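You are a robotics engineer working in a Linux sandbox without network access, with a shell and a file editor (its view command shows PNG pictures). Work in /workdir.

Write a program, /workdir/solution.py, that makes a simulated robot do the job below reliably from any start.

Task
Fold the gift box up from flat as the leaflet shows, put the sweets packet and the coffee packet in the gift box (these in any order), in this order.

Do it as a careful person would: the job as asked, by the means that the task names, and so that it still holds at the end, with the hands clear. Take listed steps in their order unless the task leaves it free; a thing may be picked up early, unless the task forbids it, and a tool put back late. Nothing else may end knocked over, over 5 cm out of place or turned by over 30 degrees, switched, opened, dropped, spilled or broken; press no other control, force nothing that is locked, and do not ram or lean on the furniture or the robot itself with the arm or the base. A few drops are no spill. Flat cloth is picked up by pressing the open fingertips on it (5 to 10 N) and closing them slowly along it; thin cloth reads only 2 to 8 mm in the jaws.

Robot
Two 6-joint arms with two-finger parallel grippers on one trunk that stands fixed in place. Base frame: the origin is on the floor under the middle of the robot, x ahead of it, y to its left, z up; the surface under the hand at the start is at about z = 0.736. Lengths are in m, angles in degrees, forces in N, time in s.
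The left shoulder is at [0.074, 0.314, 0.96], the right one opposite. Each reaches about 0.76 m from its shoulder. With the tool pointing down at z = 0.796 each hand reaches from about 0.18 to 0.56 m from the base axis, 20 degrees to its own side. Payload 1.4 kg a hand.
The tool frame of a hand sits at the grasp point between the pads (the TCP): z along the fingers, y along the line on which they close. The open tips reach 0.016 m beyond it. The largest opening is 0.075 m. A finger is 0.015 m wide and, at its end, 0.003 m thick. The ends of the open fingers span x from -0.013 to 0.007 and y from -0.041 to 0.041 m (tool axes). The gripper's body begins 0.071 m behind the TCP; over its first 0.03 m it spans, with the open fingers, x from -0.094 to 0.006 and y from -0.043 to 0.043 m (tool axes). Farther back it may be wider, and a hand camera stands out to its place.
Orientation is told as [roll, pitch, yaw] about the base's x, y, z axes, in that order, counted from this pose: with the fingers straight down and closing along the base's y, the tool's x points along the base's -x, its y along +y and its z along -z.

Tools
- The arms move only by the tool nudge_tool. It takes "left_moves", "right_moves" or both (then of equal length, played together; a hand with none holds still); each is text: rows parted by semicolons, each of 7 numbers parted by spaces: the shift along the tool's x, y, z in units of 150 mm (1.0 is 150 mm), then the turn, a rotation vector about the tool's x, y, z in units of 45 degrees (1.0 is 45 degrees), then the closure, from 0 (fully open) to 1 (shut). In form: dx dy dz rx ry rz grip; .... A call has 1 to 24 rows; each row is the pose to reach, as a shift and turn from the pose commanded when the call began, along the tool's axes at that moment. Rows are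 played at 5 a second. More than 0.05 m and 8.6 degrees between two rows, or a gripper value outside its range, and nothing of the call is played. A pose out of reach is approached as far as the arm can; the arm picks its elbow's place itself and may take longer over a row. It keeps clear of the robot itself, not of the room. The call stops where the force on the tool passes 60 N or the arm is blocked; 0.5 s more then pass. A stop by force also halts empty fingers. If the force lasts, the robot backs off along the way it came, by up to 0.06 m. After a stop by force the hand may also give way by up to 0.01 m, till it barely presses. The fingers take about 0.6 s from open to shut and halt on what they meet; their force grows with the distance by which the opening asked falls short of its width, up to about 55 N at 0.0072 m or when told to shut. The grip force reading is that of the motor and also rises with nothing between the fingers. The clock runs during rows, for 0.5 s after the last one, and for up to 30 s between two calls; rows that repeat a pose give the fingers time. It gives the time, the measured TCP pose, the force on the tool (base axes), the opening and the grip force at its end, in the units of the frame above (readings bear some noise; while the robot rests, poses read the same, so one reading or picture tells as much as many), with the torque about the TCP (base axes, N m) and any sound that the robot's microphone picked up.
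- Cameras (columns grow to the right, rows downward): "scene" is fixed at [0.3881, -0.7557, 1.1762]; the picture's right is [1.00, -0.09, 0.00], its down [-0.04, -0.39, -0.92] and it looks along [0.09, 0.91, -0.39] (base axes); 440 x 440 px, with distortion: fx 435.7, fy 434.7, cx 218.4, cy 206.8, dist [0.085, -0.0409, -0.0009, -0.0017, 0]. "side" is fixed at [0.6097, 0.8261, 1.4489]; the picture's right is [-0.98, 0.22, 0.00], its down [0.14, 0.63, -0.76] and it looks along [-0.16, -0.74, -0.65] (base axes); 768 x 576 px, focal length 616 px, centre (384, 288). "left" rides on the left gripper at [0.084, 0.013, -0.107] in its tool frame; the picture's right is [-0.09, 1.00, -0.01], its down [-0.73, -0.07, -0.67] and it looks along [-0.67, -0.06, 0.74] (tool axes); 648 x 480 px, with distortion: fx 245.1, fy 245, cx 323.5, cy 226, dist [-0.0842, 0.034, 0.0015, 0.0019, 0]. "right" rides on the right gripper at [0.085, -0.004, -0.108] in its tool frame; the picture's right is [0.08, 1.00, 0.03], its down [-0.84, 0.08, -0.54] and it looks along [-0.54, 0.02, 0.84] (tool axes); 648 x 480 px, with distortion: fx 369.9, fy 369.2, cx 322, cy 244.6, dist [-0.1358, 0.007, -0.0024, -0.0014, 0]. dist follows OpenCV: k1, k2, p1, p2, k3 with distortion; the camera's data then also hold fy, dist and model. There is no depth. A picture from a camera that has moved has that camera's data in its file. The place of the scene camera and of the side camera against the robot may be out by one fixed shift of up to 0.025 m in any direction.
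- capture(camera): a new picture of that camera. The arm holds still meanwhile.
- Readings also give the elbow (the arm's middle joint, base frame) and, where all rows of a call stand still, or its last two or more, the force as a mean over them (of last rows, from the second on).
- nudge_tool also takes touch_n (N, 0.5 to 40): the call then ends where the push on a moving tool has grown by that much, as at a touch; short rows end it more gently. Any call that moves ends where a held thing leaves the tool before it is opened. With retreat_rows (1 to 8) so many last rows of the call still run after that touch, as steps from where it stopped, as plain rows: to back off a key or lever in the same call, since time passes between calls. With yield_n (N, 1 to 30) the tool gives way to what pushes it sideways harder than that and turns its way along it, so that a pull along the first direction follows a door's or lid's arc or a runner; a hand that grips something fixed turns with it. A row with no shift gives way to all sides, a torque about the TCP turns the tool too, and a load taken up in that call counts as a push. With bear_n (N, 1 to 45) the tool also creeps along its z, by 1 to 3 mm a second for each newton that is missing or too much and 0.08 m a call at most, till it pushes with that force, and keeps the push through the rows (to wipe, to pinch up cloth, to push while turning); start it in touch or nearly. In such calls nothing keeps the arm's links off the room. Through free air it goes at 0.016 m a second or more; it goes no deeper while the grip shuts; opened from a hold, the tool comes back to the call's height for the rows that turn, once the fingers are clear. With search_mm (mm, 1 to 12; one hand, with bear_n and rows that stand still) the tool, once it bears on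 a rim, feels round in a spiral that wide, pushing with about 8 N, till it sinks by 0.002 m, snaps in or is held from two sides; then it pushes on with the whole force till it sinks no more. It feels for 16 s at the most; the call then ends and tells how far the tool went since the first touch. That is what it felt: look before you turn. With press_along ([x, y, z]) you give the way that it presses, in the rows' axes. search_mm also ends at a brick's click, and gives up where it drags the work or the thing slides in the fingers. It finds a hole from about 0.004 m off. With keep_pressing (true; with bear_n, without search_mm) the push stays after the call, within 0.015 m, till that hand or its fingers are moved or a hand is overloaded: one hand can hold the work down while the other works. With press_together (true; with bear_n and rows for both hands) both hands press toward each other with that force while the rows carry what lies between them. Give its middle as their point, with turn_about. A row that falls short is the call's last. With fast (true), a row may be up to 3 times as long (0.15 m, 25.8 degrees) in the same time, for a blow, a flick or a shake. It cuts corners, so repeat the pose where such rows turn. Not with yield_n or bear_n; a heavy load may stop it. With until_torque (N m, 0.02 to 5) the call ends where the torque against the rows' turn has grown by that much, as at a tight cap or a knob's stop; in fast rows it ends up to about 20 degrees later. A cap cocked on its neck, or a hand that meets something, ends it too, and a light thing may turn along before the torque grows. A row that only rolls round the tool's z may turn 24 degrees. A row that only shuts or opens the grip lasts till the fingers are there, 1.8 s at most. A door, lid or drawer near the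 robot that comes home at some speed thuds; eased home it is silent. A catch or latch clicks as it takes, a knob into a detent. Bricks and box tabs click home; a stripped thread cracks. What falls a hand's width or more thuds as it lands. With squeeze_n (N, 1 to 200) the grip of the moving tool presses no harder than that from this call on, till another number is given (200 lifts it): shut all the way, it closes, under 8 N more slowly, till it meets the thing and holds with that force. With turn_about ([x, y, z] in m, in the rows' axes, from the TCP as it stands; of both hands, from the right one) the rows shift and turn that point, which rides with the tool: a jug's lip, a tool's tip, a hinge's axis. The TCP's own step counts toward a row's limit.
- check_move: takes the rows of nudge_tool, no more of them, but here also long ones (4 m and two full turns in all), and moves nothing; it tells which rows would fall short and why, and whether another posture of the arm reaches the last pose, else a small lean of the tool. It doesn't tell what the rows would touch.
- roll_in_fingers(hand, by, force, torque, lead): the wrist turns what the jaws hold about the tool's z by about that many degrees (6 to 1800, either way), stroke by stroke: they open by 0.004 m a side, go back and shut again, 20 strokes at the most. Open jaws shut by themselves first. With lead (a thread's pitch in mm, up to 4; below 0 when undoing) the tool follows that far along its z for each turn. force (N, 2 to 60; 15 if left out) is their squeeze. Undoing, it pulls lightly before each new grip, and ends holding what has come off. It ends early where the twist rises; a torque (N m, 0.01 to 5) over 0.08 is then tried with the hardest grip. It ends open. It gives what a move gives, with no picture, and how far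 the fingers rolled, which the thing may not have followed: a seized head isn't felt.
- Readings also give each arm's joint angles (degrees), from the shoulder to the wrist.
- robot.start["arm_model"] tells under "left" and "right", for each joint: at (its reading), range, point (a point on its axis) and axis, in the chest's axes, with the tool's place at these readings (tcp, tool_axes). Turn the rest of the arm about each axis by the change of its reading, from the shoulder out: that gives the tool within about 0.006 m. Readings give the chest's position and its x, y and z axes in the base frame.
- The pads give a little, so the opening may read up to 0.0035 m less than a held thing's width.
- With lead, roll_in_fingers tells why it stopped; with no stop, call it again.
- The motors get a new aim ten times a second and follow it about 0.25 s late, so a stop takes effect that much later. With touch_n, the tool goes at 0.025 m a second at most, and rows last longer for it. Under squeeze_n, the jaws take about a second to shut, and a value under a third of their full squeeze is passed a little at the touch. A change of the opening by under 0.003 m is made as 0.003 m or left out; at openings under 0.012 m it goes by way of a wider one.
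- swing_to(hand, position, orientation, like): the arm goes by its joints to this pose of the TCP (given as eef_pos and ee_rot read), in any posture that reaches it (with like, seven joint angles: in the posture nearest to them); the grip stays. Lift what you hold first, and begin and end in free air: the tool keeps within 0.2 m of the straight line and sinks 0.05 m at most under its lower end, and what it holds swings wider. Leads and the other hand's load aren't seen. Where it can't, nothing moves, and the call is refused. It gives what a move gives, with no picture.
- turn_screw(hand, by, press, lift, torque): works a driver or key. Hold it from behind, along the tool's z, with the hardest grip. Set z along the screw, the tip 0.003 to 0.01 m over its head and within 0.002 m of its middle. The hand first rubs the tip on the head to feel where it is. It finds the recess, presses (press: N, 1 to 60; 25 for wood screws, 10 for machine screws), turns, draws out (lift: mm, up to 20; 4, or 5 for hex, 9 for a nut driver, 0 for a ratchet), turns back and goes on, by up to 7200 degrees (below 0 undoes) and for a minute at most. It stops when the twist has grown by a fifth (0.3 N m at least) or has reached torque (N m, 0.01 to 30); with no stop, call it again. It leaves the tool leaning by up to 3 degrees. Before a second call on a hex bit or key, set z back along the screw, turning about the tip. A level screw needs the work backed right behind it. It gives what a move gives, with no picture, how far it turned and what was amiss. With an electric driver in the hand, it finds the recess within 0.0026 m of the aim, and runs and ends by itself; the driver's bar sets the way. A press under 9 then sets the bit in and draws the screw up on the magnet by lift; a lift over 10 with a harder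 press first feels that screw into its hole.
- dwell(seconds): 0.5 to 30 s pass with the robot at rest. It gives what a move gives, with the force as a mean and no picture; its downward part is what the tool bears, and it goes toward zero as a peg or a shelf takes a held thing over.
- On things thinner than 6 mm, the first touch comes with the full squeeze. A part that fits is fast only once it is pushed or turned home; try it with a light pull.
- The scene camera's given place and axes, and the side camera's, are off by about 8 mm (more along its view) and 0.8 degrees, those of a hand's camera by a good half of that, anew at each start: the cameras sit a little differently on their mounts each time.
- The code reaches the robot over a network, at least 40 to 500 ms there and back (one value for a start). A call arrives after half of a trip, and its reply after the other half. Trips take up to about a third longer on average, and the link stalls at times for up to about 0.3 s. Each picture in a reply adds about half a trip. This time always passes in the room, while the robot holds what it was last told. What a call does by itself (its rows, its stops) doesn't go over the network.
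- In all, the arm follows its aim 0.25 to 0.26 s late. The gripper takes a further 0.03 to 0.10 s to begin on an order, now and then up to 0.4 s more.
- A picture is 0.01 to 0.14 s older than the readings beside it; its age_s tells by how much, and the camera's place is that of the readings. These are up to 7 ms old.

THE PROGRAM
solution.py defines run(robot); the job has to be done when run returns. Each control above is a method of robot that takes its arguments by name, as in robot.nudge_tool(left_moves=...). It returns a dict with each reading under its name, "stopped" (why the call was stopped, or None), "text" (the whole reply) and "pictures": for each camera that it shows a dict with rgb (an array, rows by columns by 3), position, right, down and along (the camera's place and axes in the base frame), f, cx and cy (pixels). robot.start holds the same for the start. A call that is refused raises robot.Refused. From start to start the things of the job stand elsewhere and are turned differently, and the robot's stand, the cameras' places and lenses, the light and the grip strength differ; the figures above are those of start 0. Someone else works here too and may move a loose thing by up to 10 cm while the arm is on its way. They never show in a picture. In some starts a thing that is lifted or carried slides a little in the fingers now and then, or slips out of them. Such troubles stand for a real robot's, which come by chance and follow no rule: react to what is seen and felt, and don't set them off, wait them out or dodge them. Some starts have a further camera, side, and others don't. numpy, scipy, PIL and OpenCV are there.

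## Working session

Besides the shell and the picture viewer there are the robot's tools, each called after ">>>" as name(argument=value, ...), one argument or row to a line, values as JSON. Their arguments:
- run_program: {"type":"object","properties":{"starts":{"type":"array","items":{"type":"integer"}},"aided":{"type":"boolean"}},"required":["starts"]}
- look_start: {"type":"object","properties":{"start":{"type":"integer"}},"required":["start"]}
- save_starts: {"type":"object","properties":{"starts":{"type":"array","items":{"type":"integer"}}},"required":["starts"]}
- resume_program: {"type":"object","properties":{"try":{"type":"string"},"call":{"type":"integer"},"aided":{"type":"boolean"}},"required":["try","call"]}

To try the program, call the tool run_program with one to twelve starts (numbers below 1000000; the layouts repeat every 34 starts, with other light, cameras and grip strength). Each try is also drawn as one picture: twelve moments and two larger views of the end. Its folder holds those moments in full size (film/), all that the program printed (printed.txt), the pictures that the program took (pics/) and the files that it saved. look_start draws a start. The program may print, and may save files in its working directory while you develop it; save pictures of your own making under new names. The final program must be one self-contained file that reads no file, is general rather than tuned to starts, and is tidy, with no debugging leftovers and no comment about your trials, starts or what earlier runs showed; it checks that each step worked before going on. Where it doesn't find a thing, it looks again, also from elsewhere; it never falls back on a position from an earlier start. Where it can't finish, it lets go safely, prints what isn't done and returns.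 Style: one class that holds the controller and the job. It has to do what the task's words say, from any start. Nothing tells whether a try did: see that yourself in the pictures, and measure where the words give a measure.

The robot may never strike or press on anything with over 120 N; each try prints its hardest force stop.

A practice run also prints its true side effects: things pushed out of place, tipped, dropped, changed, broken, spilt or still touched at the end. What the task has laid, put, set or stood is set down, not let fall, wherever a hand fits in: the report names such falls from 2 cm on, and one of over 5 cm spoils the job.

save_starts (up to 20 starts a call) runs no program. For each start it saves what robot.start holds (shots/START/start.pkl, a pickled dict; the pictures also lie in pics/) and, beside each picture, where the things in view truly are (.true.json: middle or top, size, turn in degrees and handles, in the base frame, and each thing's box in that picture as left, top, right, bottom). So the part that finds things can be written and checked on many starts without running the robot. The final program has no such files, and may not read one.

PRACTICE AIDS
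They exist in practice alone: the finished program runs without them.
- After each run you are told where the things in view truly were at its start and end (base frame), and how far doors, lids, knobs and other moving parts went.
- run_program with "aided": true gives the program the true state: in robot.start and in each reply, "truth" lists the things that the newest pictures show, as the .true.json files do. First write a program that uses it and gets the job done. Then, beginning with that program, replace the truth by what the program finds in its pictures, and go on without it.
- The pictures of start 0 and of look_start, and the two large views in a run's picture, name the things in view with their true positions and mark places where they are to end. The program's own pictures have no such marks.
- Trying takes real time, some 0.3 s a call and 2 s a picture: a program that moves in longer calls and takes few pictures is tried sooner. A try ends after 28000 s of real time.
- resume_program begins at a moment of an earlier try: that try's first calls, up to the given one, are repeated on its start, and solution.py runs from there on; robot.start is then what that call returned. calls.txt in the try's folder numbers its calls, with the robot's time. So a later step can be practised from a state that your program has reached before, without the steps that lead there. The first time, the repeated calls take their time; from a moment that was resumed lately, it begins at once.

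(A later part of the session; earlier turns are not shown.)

```bash
cd /workdir; wc -l src/*.py solution.py; cat dev/survey.py; cat dev/build.sh dev/final.sh; cat dev/cfg.py
```

```text
   241 src/a_base.py
   282 src/b_arms.py
   332 src/c_sight.py
   322 src/d_setup.py
   354 src/e_fold.py
    81 src/f_job.py
  1580 solution.py
  3192 total
"""colours of packets and blank in the saved starts (fixed cameras)"""
import sys,glob,json,pickle,os; sys.path.insert(0,'/workdir/dev')
from prog import *
def starts():
    for n in sorted(map(int,os.listdir('/workdir/shots'))):
        st=pickle.load(open(f'/workdir/shots/{n}/start.pkl','rb')); s=GiftBoxPacker(SimpleNamespace(start=st)); T={}
        for c in s.fixed_cameras:
            d=json.load(open(f'/workdir/shots/{n}/pics/000_{c}.true.json')); T[c]={t['name']:t for t in (d if isinstance(d,list) else d['things'])}
        yield n,s,st,T
if __name__=='__main__':
    R={k:[] for k in('sweets packet','coffee packet','gift box')}
    for n,s,st,T in starts():
        for name in R:
            C=[c for c in T if name in T[c]]
            if not C: continue
            area=lambda b:(b[2]-b[0])*(b[3]-b[1]); c=max(C,key=lambda c:area(T[c][name]['box'])); s.view(c,st['pictures'][c])
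            x0,y0,x1,y1=T[c][name]['box']; w,h=x1-x0,y1-y0; raw=st['pictures'][c]['rgb']
            rgb=cv2.GaussianBlur(np.float32(raw),(0,0),.7)/s.whites.get(c,150); r,g,b=rgb[y0+h//5:y1-h//3,x0+w//4:x1-w//4].reshape(-1,3).T
            if len(r)<20: continue
            m=max(w,h)*3//4; cx,cy=(x0+x1)//2,(y0+y1)//2; crop=cv2.resize(cv2.getRectSubPix(raw,(2*m,2*m),(cx,cy)),(80,80))
            R[name].append((n,np.median((r-g)/(r+g+.12)),np.median((b-g)/(b+g+.12)),np.median(r),np.median(g),crop))
    pickle.dump(R,open('/workdir/tmp/survey.pkl','wb'))
    im=np.full((500,1500,3),255,np.uint8)
    for i,(name,(lo,sc)) in enumerate(zip(R,((-.05,1300),(-.35,1200),(-.1,450)))):
        P=lambda r,b:(int(500*i+(r-lo)*sc),int(250-b*sc))
        for t in np.arange(-.5,1.01,.1):
            if 0<P(t,0)[0]-500*i<500: cv2.line(im,P(t,-1),P(t,1),(200,200,200) if abs(t)>.01 else 0); cv2.putText(im,f'{t:.1f}',(P(t,0)[0],495),0,.4,0)
            cv2.line(im,(500*i,P(0,t)[1]),(500*i+490,P(0,t)[1]),(200,200,200) if abs(t)>.01 else 0)
        for n,r,b,*_ in R[name]: cv2.putText(im,str(n),P(r,b),0,.3,(200,0,0))
    S=sorted(R['sweets packet'],key=lambda t:np.arctan2(t[2],t[1])); S=S[:12]+S[-6:]; S2=sorted(R['sweets packet'],key=lambda t:t[1])[:18]
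    rows=[np.hstack([cv2.putText(t[5].copy(),str(t[0]),(1,10),0,.4,(0,0,255)) for t in Q]) for Q in(S,S2)]
    cv2.imwrite('/workdir/tmp/m.png',np.vstack([im]+[np.pad(r,((0,0),(0,60),(0,0))) for r in rows])[...,::-1])
#!/bin/bash
cd /workdir; cat src/[a-z]_*.py > dev/prog.py; python3 -c "import ast;ast.parse(open('dev/prog.py').read())"
#!/bin/bash
# builds the standalone solution.py
cd /workdir; dev/build.sh; grep -v '^\s*self\.note(' dev/prog.py > solution.py; python3 -c "import ast;ast.parse(open('solution.py').read())"; python3 -m pyflakes solution.py 2>/dev/null; wc -l solution.py; awk 'length>120{print FILENAME":"FNR": "length}' solution.py
NOSIDE=lambda n:False
TRUTH=False
STOP=None
SNAP=()
EXP=None
GO_ON=False
DEC=0
POS='sweets'
```

```bash
cd /workdir; cat src/a_base.py src/b_arms.py
```

```text
"""Folds the flat gift box up and puts the sweets packet and the coffee packet into it.

Lengths are in mm, angles in degrees and forces in N. The box frame lies on the table under the
middle of the box's floor: x runs across the box away from the robot, y along it to the left.
A side (of the box, and the hand that works there) is LEFT or RIGHT, a long wall is NEAR or FAR.
"""
import re
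from itertools import product
from types import SimpleNamespace

import cv2
import numpy as np
from scipy.spatial.transform import Rotation

LEFT, RIGHT = SIDES = 1, -1
NEAR, FAR = WALLS = -1, 1
SIDE_NAME = {LEFT: "left", RIGHT: "right"}
WALL_NAME = {NEAR: "near", FAR: "far"}
X, Y, Z = np.eye(3)
RAD = np.pi / 180

# The arms: what each joint yields to a load, and how far it trails its aim by friction.
MOVING_JOINTS = [0, 1, 3, 4, 5, 6]
STIFFNESS = np.array([80, 80, 80, 20, 10, 10]) * 1000 * RAD ** 2
TRAIL_UP = np.array([0.42, 1.0, 0.95, 1.3, 1.22, 1.0])
TRAIL_DOWN = -np.array([0.42, 1.65, 1.05, 1.5, 1.25, 1.1])
LARGEST_LEAD = 165, 32
FOREARM_OFFSET = 60
OPEN, JAW_STRIDE = 75, 3
TIP = 16 * Z
TIP_CORNERS = np.array([(5.5, -39.5, 14.5), (5.5, 39.5, 14.5)])
TABLE_HEIGHT = 736

# The blank: where its creases lie, and how far its flaps reach.
CARD = 3
WALL_CREASE, WALL_HEIGHT = 66.5, 58.5
EAR_CREASE = 104.8
END_CREASE, END_HEIGHT, END_TOP = 108.3, 58, 6.7

# Ways to pry a flat wall up, taken in turn after each slip: how far outside its edge the finger lands,
# how far the hand tilts toward that finger, and the effort, from 0 for ordinary card to 1 for stiff, slippery card.
PRIES = (6, 2.2, 0), (9, 1.7, 0.3), (6, 1.5, 1), (9, 0.8, 1), (6, 2.8, 0.6), (8, 1.2, 0.9)

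PACKETS = {"sweets": (95, 50, 30), "coffee": (86, 48, 34)}
LIGHT_GRIP, FIRMER_GRIP = 3.8, 4.5


def sin(angle):
    return np.sin(angle * RAD)


def cos(angle):
    return np.cos(angle * RAD)


def tan(angle):
    return np.tan(angle * RAD)


def length(vectors):
    return np.linalg.norm(vectors, axis=-1)


def unit(vectors):
    return vectors / (length(vectors)[..., None] + 1e-12)


def rot(vector):
    """The matrix of a turn about a vector, by as many degrees as it is long."""
    return cv2.Rodrigues(np.asarray(vector, float) * RAD)[0]


def rot_vector(turn):
    return Rotation.from_matrix(turn).as_rotvec(degrees=True)


def pose(place, turn=np.eye(3)):
    frame = np.eye(4)
    frame[:3, :3], frame[:3, 3] = turn, place
    return frame


def pose_from_axes(metres, axes):
    left, _, right = np.linalg.svd(np.transpose(axes))
    return pose(np.multiply(metres, 1000), left @ right)


def inverse(frame):
    return pose(-frame[:3, :3].T @ frame[:3, 3], frame[:3, :3].T)


def carry(frame, points):
    return np.asarray(points) @ frame[:3, :3].T + frame[:3, 3]


def hinged(point, vector):
    """The motion of a turn about a line through a point."""
    turn = rot(vector)
    return pose(point - turn @ point, turn)


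def difference(first, second):
    """Shift and turn from one pose to another, in the axes of the first."""
    change = inverse(first) @ second
    return change[:3, 3], rot_vector(change[:3, :3])


def between(first, second, share):
    shift, turn = difference(first, second)
    return first @ pose(shift * share, rot(turn * share))


def slide_twists(axes):
    return np.hstack([axes, np.zeros_like(axes)])


def turn_twists(points, axes):
    return np.hstack([np.cross(points, axes), axes]) * RAD


def wrenches(points, forces):
    """Forces at points, in the form whose product with a twist is the work done along it."""
    return np.hstack([forces, np.cross(points, forces)])


def facing(yaw, pitch=0):
    """A tool orientation: fingers down, then pitched away from the hand's camera."""
    return rot(yaw * Z) @ rot(-pitch * Y) @ np.diag([-1.0, 1, -1])


def across(side, pitch=20):
    """The orientation in which a hand's jaws close across the box, its camera on its own side."""
    return facing(-side * 90, pitch)


def fingertip(finger, opening):
    return TIP + finger * opening / 2 * Y


def key(place, turn, opening=None, force=(0, 0, 0), point=TIP):
    """A way point: a point of the tool at a place, where it pushes with a force."""
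    return SimpleNamespace(pose=pose(place - turn @ point, turn), opening=opening,
                           force=np.array(force, float), point=point)


def changed(original, **changes):
    return SimpleNamespace(**{**vars(original), **changes})


def raised(way_point, height, **changes):
    """A way point moved straight up, without its push."""
    return changed(way_point, pose=pose(height * Z) @ way_point.pose, force=0 * Z, **changes)


def blank_panels():
    """The panels of the flat blank, each with its outline and the crease to its parent."""
    panels = {}

    def add(name, parent, point, axis, outline, mirror):
        corners = cv2.convexHull(np.float32(outline) * np.float32(mirror))[:, 0]
        panels[name] = SimpleNamespace(
            parent=parent, point=point + CARD / 2 * Z, axis=axis,
            corners=np.c_[corners, np.full(len(corners), CARD / 2)],
            creases=panels[parent].creases + [name] if parent else [])

    def strip(start, end, half_width, end_half_width):
        return [(-half_width, start), (half_width, start), (end_half_width, end), (-end_half_width, end)]

    add("floor", None, 0 * Z, Z, strip(-END_CREASE, END_CREASE, WALL_CREASE, WALL_CREASE), (1, 1))
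    for wall in WALLS:
        outline = list(product((WALL_CREASE, WALL_CREASE + WALL_HEIGHT), (-105.5, 105.5)))
        add(("wall", wall), "floor", wall * WALL_CREASE * X, -wall * Y, outline, (wall, 1))
        for side in SIDES:
            outline = [(70, 105), (123, 105), (120.5, 144), (107, 168), (70, 168)]
            add(("ear", wall, side), ("wall", wall), side * EAR_CREASE * Y, side * X, outline, (wall, side))
    for side in SIDES:
        parent, start = "floor", END_CREASE
        for part, size, widths in (("outer", END_HEIGHT, (67.5, 67.5)), ("top", END_TOP, (64, 64)),
                                   ("inner", 57.5, (64, 61.5))):
            add((part, side), parent, side * start * Y, side * X, strip(start, start + size, *widths), (1, side))
            parent, start = (part, side), start + size
    return panels


def rim_points(panels, spacing=7):
    """Points along the rims of all panels, with their directions and whether the card is cut there."""
    rows = []
    for index, (name, panel) in enumerate(panels.items()):
        creases = [other for other in panels.values() if other is panel or other.parent == name]
        for start, end in zip(panel.corners, np.roll(panel.corners, -1, axis=0)):
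            count = int(length(end - start) / spacing)
            cut = all(length(np.cross((start + end) / 2 - crease.point, crease.axis)) > 2 for crease in creases)
            rows += [(start + (end - start) * (i + 0.5) / count, unit(end - start), index, cut)
                     for i in range(count)]
    place, along, panel, cut = map(np.array, zip(*rows))
    return SimpleNamespace(place=place, along=along, panel=panel, cut=cut)


def estimate_layout(panels):
    """Where each estimated quantity lies in the state vector, and how uncertain it is at first."""
    spreads = {"box": [100, 100, 30], "table": [8]}
    spreads.update({name: [0.3] for name, panel in panels.items() if panel.parent})
    for side in SIDES:
        spreads["mount", side] = [3.5, 3.5, 6] + [0.45] * 3
        spreads["offsets", side] = [0.8, 0.8, 1.2, 2.2, 2, 2]
        spreads["play", side] = [0.22, 0.18, 0.22, 0.3, 0.3, 0.3]
    for camera in ("scene", "side"):
        spreads["mount", camera] = [16] * 3 + [0.8] * 3
    ends = np.cumsum([len(spread) for spread in spreads.values()])
    slots = {name: np.arange(end - len(spread), end) for (name, spread), end in zip(spreads.items(), ends)}
    return slots, np.concatenate(list(spreads.values()))


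PANELS = blank_panels()
CREASES = list(PANELS)[1:]
RIM = rim_points(PANELS)
SLOT, FIRST_SPREAD = estimate_layout(PANELS)


def project(view, camera, points):
    """The pixels of points for a camera frame; points out of the lens's field land far outside."""
    x, y, depth = np.moveaxis(carry(inverse(camera), points), -1, 0)
    x, y = x / np.maximum(depth, 1), y / np.maximum(depth, 1)
    k1, k2, p1, p2, k3 = view.distortion
    r2 = x * x + y * y
    gain = 1 + k1 * r2 + k2 * r2 ** 2 + k3 * r2 ** 3
    bent = np.stack([x * gain + 2 * p1 * x * y + p2 * (r2 + 2 * x * x),
                     y * gain + 2 * p2 * x * y + p1 * (r2 + 2 * y * y)], axis=-1)
    in_field = (depth > 10) & (r2 < 3.5) & (1 + 3 * k1 * r2 + 5 * k2 * r2 ** 2 > 0.15)
    return np.where(in_field[..., None], view.centre + view.focal * bent, -1000)


def sample(image, pixels):
    """The values of an image on a two-dimensional array of pixels; zero outside it."""
    return cv2.remap(np.asarray(image, np.float32), pixels.astype(np.float32), None, cv2.INTER_LINEAR)


def disc(radius):
    return cv2.getStructuringElement(cv2.MORPH_ELLIPSE, (2 * int(radius) + 1,) * 2)


class GiftBoxPacker:
    """The controller of both arms, the estimate of what lies where, and the job."""

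    def __init__(self, robot):
        self.robot = robot
        self.reading = robot.start
        self.arms = {side: self.describe_arm(side) for side in SIDES}
        self.fixed_cameras = [name for name in ("scene", "side") if name in robot.start["pictures"]]
        self.state = np.zeros(len(FIRST_SPREAD))
        self.state[SLOT["table"]] = TABLE_HEIGHT
        self.covariance = np.diag(FIRST_SPREAD ** 2)
        self.whites = {}
        self.doubts = {}
        self.views = []
        self.packets = {}
        self.table_edge = None
        self.holder = None
        self.anchor = None
        self.slips = dict.fromkeys(SIDES, 0)
        self.firmness = dict.fromkeys(PACKETS, LIGHT_GRIP)
        self.carried = None
        self.packed = set()
        self.clicks = 0
        self.locked = set()
        for side in SIDES:
            self.take_up_reading(side)

    # ---------------------------------------------------------------- kinematics

    def describe_arm(self, side):
        model = self.robot.start["arm_model"][SIDE_NAME[side]]
        picture = self.robot.start["pictures"][SIDE_NAME[side]]
        chest = np.array(self.robot.start["chest position"])
        angles, limits, points, axes = (np.array(model[name], float)[MOVING_JOINTS]
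                                        for name in ("at", "range", "point", "axis"))
        camera = pose_from_axes(picture["position"], [picture[name] for name in ("right", "down", "along")])
        return SimpleNamespace(angles=angles, limits=limits.T, points=(points + chest) * 1000, axes=unit(axes),
                               tool=pose_from_axes(model["tcp"] + chest, model["tool_axes"]),
                               camera=inverse(self.read_pose(side)) @ camera,
                               bias=np.zeros(6), trail=np.zeros(6), opening=OPEN)

    def skeleton(self, side, joints):
        """The tool pose at these joint angles, and a point and the axis of each joint."""
        arm = self.arms[side]
        frame, points, axes = np.eye(4), [], []
        for point, axis, angle in zip(arm.points, arm.axes, joints - arm.angles):
            points.append(carry(frame, point))
            axes.append(frame[:3, :3] @ axis)
            frame = frame @ hinged(point, axis * angle)
        return frame @ arm.tool, points, axes

    def forward(self, side, joints):
        """The tool pose at these joint angles, and the twist of each joint."""
        tool, points, axes = self.skeleton(side, joints)
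        return tool, turn_twists(points, axes)

    def backward(self, side, goal, joints, margin=3):
        """The joint angles near the given ones that come closest to a pose, and by how much they miss."""
        low, high = self.arms[side].limits + np.outer((1, -1), (1, 1, 4, 1, 1, 1)) * margin
        joints = np.clip(joints, low, high)
        for _ in range(40):
            tool, twists = self.forward(side, joints)
            error = np.r_[goal[:3, 3] - tool[:3, 3], rot_vector(goal[:3, :3] @ tool[:3, :3].T)]
            slope = np.hstack([twists[:, :3] + np.cross(twists[:, 3:], tool[:3, 3]), twists[:, 3:] / RAD])
            damping = 5e-4 * (1 + length(error) ** 1.5) * np.eye(6)
            step = np.linalg.solve(slope @ slope.T + damping, slope @ error)
            slope[(joints <= low) & (step < 0) | (joints >= high) & (step > 0)] = 0
            step = np.linalg.solve(slope @ slope.T + damping, slope @ error)
            if np.abs(step).max() < 0.002:
                break
            joints = np.clip(joints + step * min(1, 23 / np.abs(step).max()), low, high)
        return joints, length(error)

    def posture(self, side, goal):
        """Like backward, from the postures in which the arm works over the table."""
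        options = []
        for wrist in (0, -90, 90):
            options.append(self.backward(side, goal, np.array([-side * 25, 50, 50, 30, 90, wrist])))
            if options[-1][1] < 0.2:
                break
        return min(options, key=lambda option: option[1])

    def reaches(self, side, *way_points):
        return all(self.posture(side, way_point.pose)[1] < 1 for way_point in way_points)

    def leaning(self, side, turn, places, point=TIP):
        """An orientation, leant outward by as little as lets the hand reach all these places."""
        outward = unit((places[0] - self.arms[side].points[0]) * (1, 1, 0))
        for lean in range(0, 61, 6):
            leant = rot(lean * np.cross(outward, Z)) @ turn
            if self.reaches(side, *(key(place + 12 * outward, leant, point=point) for place in places)):
                return leant
        raise RuntimeError(f"the {SIDE_NAME[side]} hand does not reach that far")

    def read(self, side, quantity):
        return np.array(self.reading[f"{SIDE_NAME[side]}_{quantity}"], float)

    def read_pose(self, side):
        turn = Rotation.from_euler("xyz", self.read(side, "ee_rot"), degrees=True).as_matrix()
        return pose(self.read(side, "eef_pos") * 1000, turn @ facing(0))

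    def read_joints(self, side):
        return self.backward(side, self.read_pose(side), self.read(side, "joint angles")[MOVING_JOINTS], 0)[0]

    def width(self, side):
        return float(self.read(side, "width")) * 1000

    def squeeze(self, side):
        return float(self.read(side, "grasp_force"))

    def offsets(self, side):
        """What has to be added to an arm's joint readings to give the true angles."""
        return self.state[SLOT["offsets", side]]

    def tool(self, side):
        """Where the tool truly is."""
        return self.forward(side, self.read_joints(side) + self.offsets(side))[0]

    def aim(self, side, **changes):
        """The way point that a hand was last sent to."""
        arm = self.arms[side]
        last = SimpleNamespace(pose=self.forward(side, arm.goal + self.offsets(side))[0],
                               opening=arm.opening, force=arm.force, point=arm.point)
        return changed(last, **changes)

    def last_order(self, side):
        return self.aim(side, pose=self.forward(side, self.arms[side].motors)[0])

    def lag(self, side):
        return carry(self.aim(side).pose, TIP) - carry(self.tool(side), TIP)

    # ---------------------------------------------------------------- motion

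    def take_up_reading(self, side):
        """Goes on from where an arm is, when it is not known how far its last order was played."""
        arm = self.arms[side]
        arm.goal = self.read_joints(side)
        arm.motors = arm.goal + arm.bias + 0.7 * arm.trail
        arm.push, arm.force, arm.point = np.zeros(6), 0 * Z, TIP

    def plan(self, side, way_points):
        """Motor aims that lead the joints by their friction and by what the wanted push bends them."""
        arm = changed(self.arms[side])
        reached = self.read_joints(side) + arm.push
        arm.trail = np.clip(arm.motors - arm.bias - reached, TRAIL_DOWN, TRAIL_UP)
        orders = [self.last_order(side)]
        for way_point in way_points:
            joints, miss = self.backward(side, way_point.pose, arm.goal + self.offsets(side))
            if miss > 20:
                raise RuntimeError(f"a pose is out of the {SIDE_NAME[side]} arm's reach")
            tool, twists = self.forward(side, joints)
            arm.goal = joints - self.offsets(side)
            arm.opening, arm.force, arm.point = way_point.opening, way_point.force, way_point.point
            arm.push = twists @ wrenches(carry(tool, arm.point), arm.force) / STIFFNESS
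            arm.push /= max(1, *length(difference(tool, self.forward(side, joints + arm.push)[0])) / LARGEST_LEAD)
            travel = arm.goal + arm.push - reached
            moving = np.abs(travel) > 0.08
            arm.trail = np.where(moving, np.where(travel > 0, TRAIL_UP, TRAIL_DOWN), arm.trail)
            reached = reached + travel * moving
            arm.motors = np.clip(arm.goal + arm.push + arm.trail + arm.bias, *(arm.limits + [[0.6], [-0.6]]))
            orders.append(changed(way_point, pose=self.forward(side, arm.motors)[0]))
        return arm, orders

    @staticmethod
    def subdivide(paths, step, turn_step, force_step):
        """Cuts the legs of both hands' paths into equally many short pieces."""
        pieces = {side: [] for side in paths}
        for leg in range(max(map(len, paths.values())) - 1):
            legs = {side: (path + path[-1:] * (leg + 2))[leg:leg + 2] for side, path in paths.items()}
            count = max(np.max(length([*difference(start.pose, end.pose), end.force - start.force])
                               / (step, turn_step, force_step)) for start, end in legs.values())
            for (side, (start, end)), share in product(legs.items(), np.linspace(0, 1, int(count) + 2)[1:]):
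                pieces[side].append(SimpleNamespace(
                    pose=between(start.pose, end.pose, share),
                    **{name: (1 - share) * getattr(start, name) + share * getattr(end, name)
                       for name in ("opening", "force", "point")}))
        return pieces

    def move_both(self, paths, step=25, turn_step=6, force_step=4, hold=0, free=False, **options):
        """Leads the hands through their way points; a free move teaches what the joints fall short by."""
        whole = {side: [self.aim(side)] for side in paths}
        for side, path in paths.items():
            for way_point in path:
                kept = way_point.opening is None
                whole[side].append(changed(way_point, opening=whole[side][-1].opening) if kept else way_point)
        before = {side: self.read_joints(side) for side in paths}
        plans = {side: self.plan(side, pieces)
                 for side, pieces in self.subdivide(whole, step, turn_step, force_step).items()}
        self.arms.update({side: arm for side, (arm, _) in plans.items()})
        self.play({side: orders + orders[-1:] * hold for side, (_, orders) in plans.items()}, options)
        for side in paths if free else ():
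            arm, joints = self.arms[side], self.read_joints(side)
            arm.bias = arm.bias + 0.7 * np.clip(arm.goal - joints, -1.7, 1.7) * (np.abs(joints - before[side]) > 0.3)

    def play(self, orders, options):
        """Sends motor aims to the robot, the first of each hand being the one that it holds now."""
        rows = {side: orders[side][:1] + pieces for side, pieces in self.subdivide(orders, 48, 8.3, np.inf).items()}
        while max(map(len, rows.values())) > 1:
            moves = {f"{SIDE_NAME[side]}_moves": "; ".join(self.row_text(path[0], row) for row in path[1:25])
                     for side, path in rows.items()}
            try:
                self.reading = self.listen(self.robot.nudge_tool(**moves, **options))
                trouble = "would meet" in self.reading["text"] and "the robot is in its own way"
            except self.robot.Refused as refusal:
                trouble = f"a move was refused: {refusal}"
            if trouble:
                for side in rows:
                    self.take_up_reading(side)
                raise RuntimeError(trouble)
            if self.reading["stopped"]:
                self.handle_stop(rows)
                break
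            rows = {side: path[24:] for side, path in rows.items()}

    def handle_stop(self, rows):
        """A stop takes both arms' aims back. If a flap has merely come off a finger, they are sent again."""
        lost_touch = re.search(r"row (\d+).*left the tool", self.reading["stopped"])
        if not lost_touch or self.carried is not None:
            for side in SIDES:
                self.take_up_reading(side)
                self.arms[side].motors = self.arms[side].goal
            raise RuntimeError(self.reading["stopped"])
        rest = {side: [self.last_order(side)] for side in SIDES}
        rest.update({side: path[min(int(lost_touch[1]), len(path) - 1):] for side, path in rows.items()})
        self.play({side: [changed(path[0], pose=self.read_pose(side)), *path] for side, path in rest.items()}, {})

    def listen(self, reply):
        self.clicks += reply["text"].partition("heard:")[2].partition("\n")[0].count("click")
        return reply

    @staticmethod
    def row_text(origin, order):
        shift, turn = difference(origin.pose, order.pose)
        numbers = *(shift / 150), *(turn / 45), np.clip(1 - order.opening / OPEN, 0, 1)
        return " ".join(f"{number:.5f}" for number in numbers)

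    def move(self, side, *way_points, **options):
        self.move_both({side: way_points}, **options)

    def travel(self, goals):
        """Through free air: the fingertips go straight, the wrists turn as their joints allow."""
        paths = {}
        for side, goal in goals.items():
            joints = self.arms[side].goal + self.offsets(side), self.posture(side, goal.pose)[0]
            tips = carry(self.aim(side).pose, TIP), carry(goal.pose, TIP)
            paths[side] = [key(tip, self.forward(side, angles)[0][:3, :3], goal.opening)
                           for tip, angles in zip(np.linspace(*tips, 6)[1:-1], np.linspace(*joints, 6)[1:-1])]
            paths[side].append(goal)
        self.move_both(paths, step=40, turn_step=8, hold=1, squeeze_n=200)

    def grip(self, side, opening, **options):
        """Opens or shuts the jaws, and waits until they have come to rest."""
        for _ in range(8):
            before = self.width(side)
            self.move(side, self.aim(side, opening=opening), hold=2, **options)
            if min(abs(self.width(side) - before), abs(self.width(side) - opening)) < 1.5:
                break

    def creep_jaws(self, side, opening):
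        """Moves the jaws slowly while the arm stands quite still, and tells how hard they then squeeze."""
        self.arms[side].opening = opening
        self.play({side: [self.last_order(side)] * 4}, {"squeeze_n": 1})
        return self.squeeze(side)

    def rise(self, side, height, **changes):
        """Takes the fingertips straight up to a height over the table, if they are lower."""
        missing = self.table() + height - carry(self.aim(side).pose, TIP)[2]
        self.move(side, raised(self.aim(side), max(missing, 0), **changes))

    def synchronise(self, side):
        """Gives an arm in free air an absolute aim, which the later relative moves count from."""
        arm = self.arms[side]
        joints = self.read_joints(side)
        goal = self.forward(side, joints)[0]
        angles = Rotation.from_matrix(goal[:3, :3] @ facing(0)).as_euler("xyz", degrees=True)
        try:
            self.reading = self.listen(self.robot.swing_to(
                hand=SIDE_NAME[side], position=(goal[:3, 3] / 1000).tolist(), orientation=angles.tolist()))
        except self.robot.Refused:
            return
        arm.goal, arm.motors, arm.bias = joints, joints, np.zeros(6)
```

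```bash
cd /workdir; cat src/c_sight.py
```

```text
    # ---------------------------------------------------------------- the estimate

    def table(self):
        return self.state[SLOT["table"]][0]

    def angle(self, *crease):
        return self.state[SLOT[crease]][0]

    def place(self):
        """The x, y and yaw of the box."""
        return self.state[SLOT["box"]]

    def on_table(self, place):
        return pose((place[0], place[1], self.table()), rot(place[2] * Z))

    def assume(self, name, value, spread):
        """Replaces what is known of a quantity."""
        slot = SLOT[name]
        self.state[slot] = value
        self.covariance[slot] = self.covariance[:, slot] = 0
        self.covariance[slot, slot] = np.square(spread)

    def doubt(self, creases, likely, possible):
        """Notes that some creases have been worked on: the next look tries all their possible angles."""
        if not self.is_locked(creases[0]):
            self.doubts[tuple(creases)] = possible
            for crease, angle in zip(creases, likely):
                self.assume(crease, angle, 30)

    def is_locked(self, crease):
        """The tabs of an end hold its own creases, and those of the long walls."""
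        return bool(self.locked) if crease[0] == "wall" else crease[-1] in self.locked

    def note_locked(self, side):
        self.locked.add(side)
        self.doubts = {creases: angles for creases, angles in self.doubts.items() if not self.is_locked(creases[0])}
        for crease in filter(self.is_locked, CREASES):
            self.assume(crease, {"top": 83, "inner": 96}.get(crease[0], 89), 1)

    def panel_frames(self):
        """The frame of each panel, and the twists by which the estimated quantities move it."""
        box = self.on_table(self.place())
        twists = np.zeros((len(self.state), 6))
        twists[SLOT["box"]] = slide_twists(X), slide_twists(Y), turn_twists(box[:3, 3], Z)
        twists[SLOT["table"]] = slide_twists(Z)
        found = {"floor": (box, twists)}
        for name, panel in list(PANELS.items())[1:]:
            frame, twists = found[panel.parent][0], found[panel.parent][1].copy()
            twists[SLOT[name]] = turn_twists(carry(frame, panel.point), frame[:3, :3] @ panel.axis)
            found[name] = frame @ hinged(panel.point, panel.axis * self.angle(*name)), twists
        return [np.array(part) for part in zip(*found.values())]

    def camera(self, view):
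        """The true frame of a view's camera, and the twists by which the estimated quantities move it."""
        frame, twists = view.frame, np.zeros((len(self.state), 6))
        if view.name in SIDES:
            joints = view.joints + self.offsets(view.name) + self.state[SLOT["play", view.name]]
            tool, joint_twists = self.forward(view.name, joints)
            frame = tool @ self.arms[view.name].camera
            twists[SLOT["offsets", view.name]] = twists[SLOT["play", view.name]] = joint_twists
        shift, turn = self.state[SLOT["mount", view.name]].reshape(2, 3)
        frame = frame @ pose(shift, rot(turn))
        axes = frame[:3, :3].T
        twists[SLOT["mount", view.name]] = *slide_twists(axes), *turn_twists(frame[:3, 3], axes)
        return frame, twists

    def update(self, prior, findings, reach):
        """One robust least-squares step from the prior state; gives the covariance that goes with it."""
        slopes, errors, spreads = (np.concatenate([getattr(finding, name) for finding in findings])
                                   for name in ("slopes", "errors", "spreads"))
        weighted = slopes.T / (spreads ** 2 * (1 + (errors / (reach / 4 + spreads / 4)) ** 2))
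        known = np.linalg.inv(self.covariance)
        covariance = np.linalg.inv(known + weighted @ slopes)
        self.state += covariance @ (weighted @ errors - known @ (self.state - prior))
        return (covariance + covariance.T) / 2

    # ---------------------------------------------------------------- pictures

    def capture(self, name):
        camera = SIDE_NAME.get(name, name)
        return self.view(name, self.listen(self.robot.capture(camera=camera))["pictures"][camera])

    def view(self, name, picture):
        """The lens and place of a picture, and maps of its colours relative to the grey of the table."""
        view = SimpleNamespace(
            name=name, tips=None, distortion=picture.get("dist", np.zeros(5)),
            focal=np.array([picture["f"], picture.get("fy", picture["f"])]),
            centre=np.array([picture["cx"], picture["cy"]]),
            frame=pose_from_axes(picture["position"], [picture[axis] for axis in ("right", "down", "along")]))
        if name in SIDES:
            tool = view.frame @ inverse(self.arms[name].camera)
            view.joints = self.backward(name, tool, self.read_joints(name), 0)[0]
        rgb = cv2.GaussianBlur(np.float32(picture["rgb"]), (0, 0), 0.7)
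        if name not in SIDES:
            self.black_out_arms(view, rgb)
        grid = np.array([list(product(range(300, 600, 10), range(-450, 450, 10), [self.table()]))])
        greys = sample(rgb, project(view, self.camera(view)[0], grid))[0]
        greys = greys[(greys[:, 0] < 1.35 * greys[:, 1]) & (greys[:, 1] > 45)]
        if len(greys) > 60:
            self.whites[name] = np.median(greys[greys[:, 1] > 0.6 * np.percentile(greys[:, 1], 80)], axis=0)
        red, green, blue = np.moveaxis(rgb / self.whites.get(name, 150), -1, 0)
        view.light = np.maximum(red, green)
        view.chroma = red - green
        view.tones = np.log(green + 0.15), 4.5 * np.log((red + 0.15) / (blue + 0.15))
        redness = view.chroma / (red + green + 0.12)
        blueness = (blue - green) / (blue + green + 0.12)
        lit = view.light > 0.3

        def evidence(mask):
            return np.float32(np.where(mask, 1, -1 * lit))

        def patches(mask):
            return cv2.morphologyEx(np.uint8(mask), cv2.MORPH_CLOSE, disc(2))

        pink = (redness < 0.36) & (blueness > -0.2 * redness) & (blueness < 1.4 * redness) & (red > 0.4)
        bottle_green = (redness < -0.015) & (blueness < 0.04) & (redness + blueness < -0.06)
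        view.colours = {"box": evidence(redness > 0.29),
                        "sweets": sum(evidence(patches(pink & (redness > least))) for least in (0.033, 0.06)) / 2,
                        "coffee": evidence(patches(bottle_green))}
        around = disc(4 if name in SIDES else 2)
        closed = cv2.morphologyEx(redness, cv2.MORPH_CLOSE, around)
        brighter = cv2.morphologyEx(green, cv2.MORPH_TOPHAT, around) / (green + 0.05)
        view.cuts = np.minimum((closed - redness) / (np.abs(closed) + 0.05), brighter) * (closed > 0.29)
        if name in SIDES and self.table_edge is None:
            view.tips = self.find_fingertips(view)
        return view

    def black_out_arms(self, view, rgb):
        """Darkens the arms' links in a fixed camera's picture, so that they do not pass for table."""
        camera = self.camera(view)[0]
        for side in SIDES:
            tool, (_, shoulder, elbow, wrist, *_), axes = self.skeleton(side, self.read_joints(side))
            forearm = elbow + FOREARM_OFFSET * np.cross(unit(wrist - elbow), axes[2])
            links = np.linspace((shoulder, forearm, wrist), (elbow, wrist, carry(tool, -80 * Z)), 12)
            for point in np.vstack(links[1:-1]):
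                radius = 42 * view.focal[0] / max(100, carry(inverse(camera), point)[2])
                cv2.circle(rgb, np.int32(project(view, camera, point)).tolist(), int(radius), 0, -1)

    def find_fingertips(self, view):
        """The pixels of the two dark, open fingertips in a hand's picture."""
        mount = self.arms[view.name].camera
        size = int(view.focal[0] * 0.14)
        tips = []
        for left, top in np.int32(project(view, mount, TIP_CORNERS) - size):
            window = view.light[max(top, 0):top + 3 * size, max(left, 0):left + 2 * size]
            if window.shape != (3 * size, 2 * size):
                return None
            dark, bright = np.percentile(window[2 * size:], 15), np.percentile(window[:size // 2], 30)
            mask = cv2.morphologyEx(np.uint8(window < (dark + bright) / 2), cv2.MORPH_OPEN, np.ones((3, 3)))
            count, labels, stats, _ = cv2.connectedComponentsWithStats(mask)
            if count < 2 or bright < dark + 0.25:
                return None
            rows, columns = np.nonzero(labels == 1 + stats[1:, cv2.CC_STAT_AREA].argmax())
            if rows.min() < 3:
                return None
            tips.append((left + columns[rows <= rows.min() + 2].mean(), top + rows.min() - 0.5))
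        return np.array(tips)

    @staticmethod
    def point_finding(view, camera, points, pixels, twists, spread):
        """How far some points lie from the pixels at which they were seen."""
        shown = project(view, camera, points)
        slopes = np.stack([project(view, camera, points + axis) - shown for axis in (X, Y, Z)], -1).reshape(-1, 3)
        good = (length(slopes) > 0) & (length(slopes) < 100) & (pixels.ravel() > -1000)
        return SimpleNamespace(slopes=(wrenches(np.repeat(points, 2, axis=0), unit(slopes)) @ twists.T)[good],
                               errors=(pixels - shown).ravel()[good] / length(slopes[good]),
                               spreads=np.full(good.sum(), spread))

    def fingertip_finding(self, view):
        camera, twists = self.camera(view)
        slot = SLOT["mount", view.name]
        shift, turn = self.state[slot].reshape(2, 3)
        tool = camera @ inverse(self.arms[view.name].camera @ pose(shift, rot(turn)))
        twists[np.setdiff1d(range(len(twists)), slot)] = 0
        return self.point_finding(view, camera, carry(tool, TIP_CORNERS), view.tips, -twists, 1.5)

    def edge_finding(self, view, reach, skipped=()):
        """How far the visible rims of the box lie from the picture's edges.

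        Against the table a rim shows as a step out of the red, against other card as the light line
        of its cut edge.
        """
        frames, twists = self.panel_frames()
        camera, camera_twists = self.camera(view)
        eye = camera[:3, 3]
        turns = frames[RIM.panel, :3, :3]
        points = np.einsum("nij,nj->ni", turns, RIM.place) + frames[RIM.panel, :3, 3]
        along, normal, sight = np.einsum("nij,nj->ni", turns, RIM.along), turns[:, :, 2], unit(eye - points)
        front = np.sign(np.sum(normal * sight, axis=1, keepdims=True))
        outward = unit(np.cross(along, sight)) * front
        distance = length(eye - points)
        beside = points + outward * np.maximum(4.5, 3 * distance / view.focal[0])[:, None]
        backed = np.isfinite(self.first_hit(frames, eye, beside))
        cut_shows = RIM.cut & (np.sum(np.cross(along, normal) * sight, axis=1) > 0.3)
        trusted = np.array([not set(panel.creases) & set(skipped) for panel in PANELS.values()])
        used = (self.first_hit(frames, eye, points) > distance - 2.5) & (cut_shows | ~backed) & trusted[RIM.panel]
        points = points + CARD / 2 * normal * front * ~backed[:, None]

        pixels = project(view, camera, points)
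        direction = project(view, camera, points + outward) - pixels
        scale = np.clip(length(direction), 0.1, 5)
        span = int(min(2 * reach * scale.max(), 90)) + 3
        steps = np.arange(-span, span + 1) / 2

        def profile(image, shift=0):
            return sample(image, pixels[:, None] + unit(direction)[:, None] * (steps + shift)[:, None])

        colour = view.colours["box"]
        fall = (profile(view.chroma, -1) - profile(view.chroma, 1)) / (np.abs(profile(view.chroma, -3)) + 0.05)
        fall *= (profile(colour, -3) > 0.5) & (profile(colour, 3) < -0.5)
        share = np.abs(steps) / np.maximum(reach * scale, 1.5)[:, None]
        response = np.where(backed[:, None], profile(view.cuts), fall / 2) * (share <= 1) * (1 - 0.3 * share)
        found = used & (response.max(axis=1) > 0.1)
        in_sight = (np.abs(profile(colour, -3) * profile(colour, 3)) > 0.2)[:, span]
        missed = used & ~found & in_sight
        slopes = np.einsum("nk,nsk->ns", wrenches(points, outward)[found], twists[RIM.panel[found]] - camera_twists)
        return SimpleNamespace(slopes=slopes, errors=(steps[response.argmax(axis=1)] / scale)[found],
                               spreads=3 * np.hypot(0.6 / scale[found], 0.7),
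                               found=found.sum(), missed=np.where(backed, 0.3, 1)[missed].sum())

    @staticmethod
    def first_hit(frames, eye, points):
        """How far rays from an eye toward some points go until they meet a panel."""
        nearest, rays = np.full(len(points), np.inf), unit(points - eye)
        for frame, panel in zip(frames, PANELS.values()):
            start, ways = carry(inverse(frame), eye), rays @ frame[:3, :3]
            distance = (CARD / 2 - start[2]) / (ways[:, 2] + 1e-12)
            inward = np.cross(Z, np.roll(panel.corners, -1, axis=0) - panel.corners)
            inside = ((start + ways * distance[:, None]) @ inward.T >= np.sum(panel.corners * inward, axis=1)).all(1)
            nearest = np.where(inside & (distance > 0), np.minimum(nearest, distance), nearest)
        return nearest

    def match(self, views, colour, solids, guess, span, turn_span, cell=4):
        """The place near a guess at which a thing best covers its colour, and how well (1 for each view)."""
        extent = length(np.vstack(solids)).max()
        size, shifts = int((extent + 120) / cell), int(span / cell)
        steps = np.arange(-size - shifts, size + shifts + 1) * cell
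        grid = np.concatenate(np.meshgrid(guess[0] + steps, guess[1] + steps, self.table()), axis=-1)
        cameras = [self.camera(view)[0] for view in views]
        maps = [sample(view.colours[colour], project(view, camera, grid)) for view, camera in zip(views, cameras)]
        best, best_score = guess, -np.inf
        for yaw in guess[2] + np.linspace(-turn_span, turn_span, 2 * int(turn_span * RAD * extent / cell / 3.5) + 3):
            scores = 0
            for camera, evidence in zip(cameras, maps):
                eye, stencil = camera[:3, 3], np.zeros((2 * size + 1,) * 2, np.float32)
                for solid in solids:
                    rays = carry(self.on_table((*guess[:2], yaw)), solid) - eye
                    shadow = eye + rays * (self.table() - eye[2]) / np.minimum(rays[:, 2:], -20)
                    corners = np.int32(((shadow[:, :2] - guess[:2]) / cell + size) * 16)
                    cv2.fillConvexPoly(stencil, cv2.convexHull(corners), 1, shift=4)
                stencil = 2 * stencil - cv2.dilate(stencil, disc(extent / 7 / cell))
                scores = scores + cv2.matchTemplate(evidence, stencil / np.abs(stencil).sum(), cv2.TM_CCORR)
            _, score, _, cells = cv2.minMaxLoc(scores)
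            if score > best_score:
                best, best_score = np.r_[guess[:2] + (np.array(cells) - shifts) * cell, yaw], score
        return best, best_score

    def match_box(self, views, span, turn_span):
        frames = self.panel_frames()[0]
        solids = [carry(inverse(frames[0]) @ frame, panel.corners) for frame, panel in zip(frames, PANELS.values())]
        return self.match(views, "box", solids, self.place(), span, turn_span)

    def locate_box(self, span=120, turn_span=24, aligning=False):
        """Fits the estimate to the newest views, and tells what share of the box's rims they show.

        While the cameras are still being aligned, each view is first searched by itself.
        """
        for side in SIDES:
            self.assume(("play", side), 0, FIRST_SPREAD[SLOT["play", side]])
        for crease in CREASES:
            self.covariance[SLOT[crease], SLOT[crease]] += 9 * (self.angle(*crease) > 3 and not self.is_locked(crease))
        self.assume("box", self.match_box(self.views, span, turn_span)[0], (50, 50, 20))
        prior = self.state.copy()

        def refine(reach, skipped=()):
            edges = [self.edge_finding(view, reach, skipped) for view in self.views]
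            tips = [self.fingertip_finding(view) for view in self.views if view.tips is not None]
            return self.update(prior, edges + tips, reach)

        def tally(slot=None, angles=None):
            if slot is not None:
                self.state[slot] = angles
            edges = [self.edge_finding(view, 3) for view in self.views]
            return np.sum([(finding.found, finding.missed) for finding in edges], axis=0)

        if aligning:
            self.update(prior, [self.outline_finding(view) for view in self.views], 200)
            for reach in (24, 18, 14):
                refine(reach)
        for reach in (10, 7):
            refine(reach, sum(self.doubts, ()))
        for creases, possible in self.doubts.items():
            slot = np.concatenate([SLOT[crease] for crease in creases])
            self.state[slot] = prior[slot] = max(possible, key=lambda angles: tally(slot, angles) @ (1, -1))
        self.doubts = {}
        self.covariance = [refine(reach) for reach in (6, 4, 3)][-1]
        found, missed = tally()
        return found / (found + missed + 10)

    def outline_finding(self, view):
        """How far the blank lies from where one view alone shows it."""
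        seen, score = self.match_box([view], 100, 10)
        camera, camera_twists = self.camera(view)
        frames, twists = self.panel_frames()
        corners = PANELS["floor"].corners
        return self.point_finding(view, camera, carry(frames[0], corners),
                                  project(view, camera, carry(self.on_table(seen), corners)),
                                  twists[0] - camera_twists, 4 if score > 0.3 else 100)

    def locate_table_edge(self, nearest, farthest):
        """Finds the line along the table across which its colour changes most: how clearly, its x, its slope."""
        xs, ys = np.meshgrid(np.arange(nearest - 4, farthest + 4, 2), np.arange(-500, 500, 8))
        lines = []
        for slope in np.arange(-0.22, 0.22, 0.01):
            grid, scores = np.dstack([xs + slope * ys, ys, np.full(xs.shape, self.table())]), 0
            for view in self.views:
                pixels = project(view, self.camera(view)[0], grid)
                tones = np.dstack([cv2.medianBlur(sample(tone, pixels), 5) for tone in view.tones])
                table, no_card = sample(view.colours["box"] < 0, pixels), sample(view.colours["box"] < 1, pixels)
                step = np.clip(length(tones[:, 4:] - tones[:, :-4]) - 0.1, 0, 0.3)
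                scores = scores + np.mean(step * table[:, 4:] * no_card[:, :-4], axis=0)
            scores = np.convolve(scores, np.ones(3) / 3, "same")
            lines.append((scores.max(), xs[0, 2 + scores.argmax()], slope))
        return max(lines)

    def locate_packet(self, name, views, guess, span):
        """Where the views show a packet best, and how well."""
        solid = np.array(list(product((-0.5, 0.5), (-0.5, 0.5), (0, 1)))) * PACKETS[name]
        rough = self.match(views, name, [solid], np.array(guess, float), span, 90)[0]
        closer = self.match(views, name, [solid], rough, 24, 90, cell=2)[0]
        return self.match(views, name, [solid], closer, 6, 9, cell=1)
```

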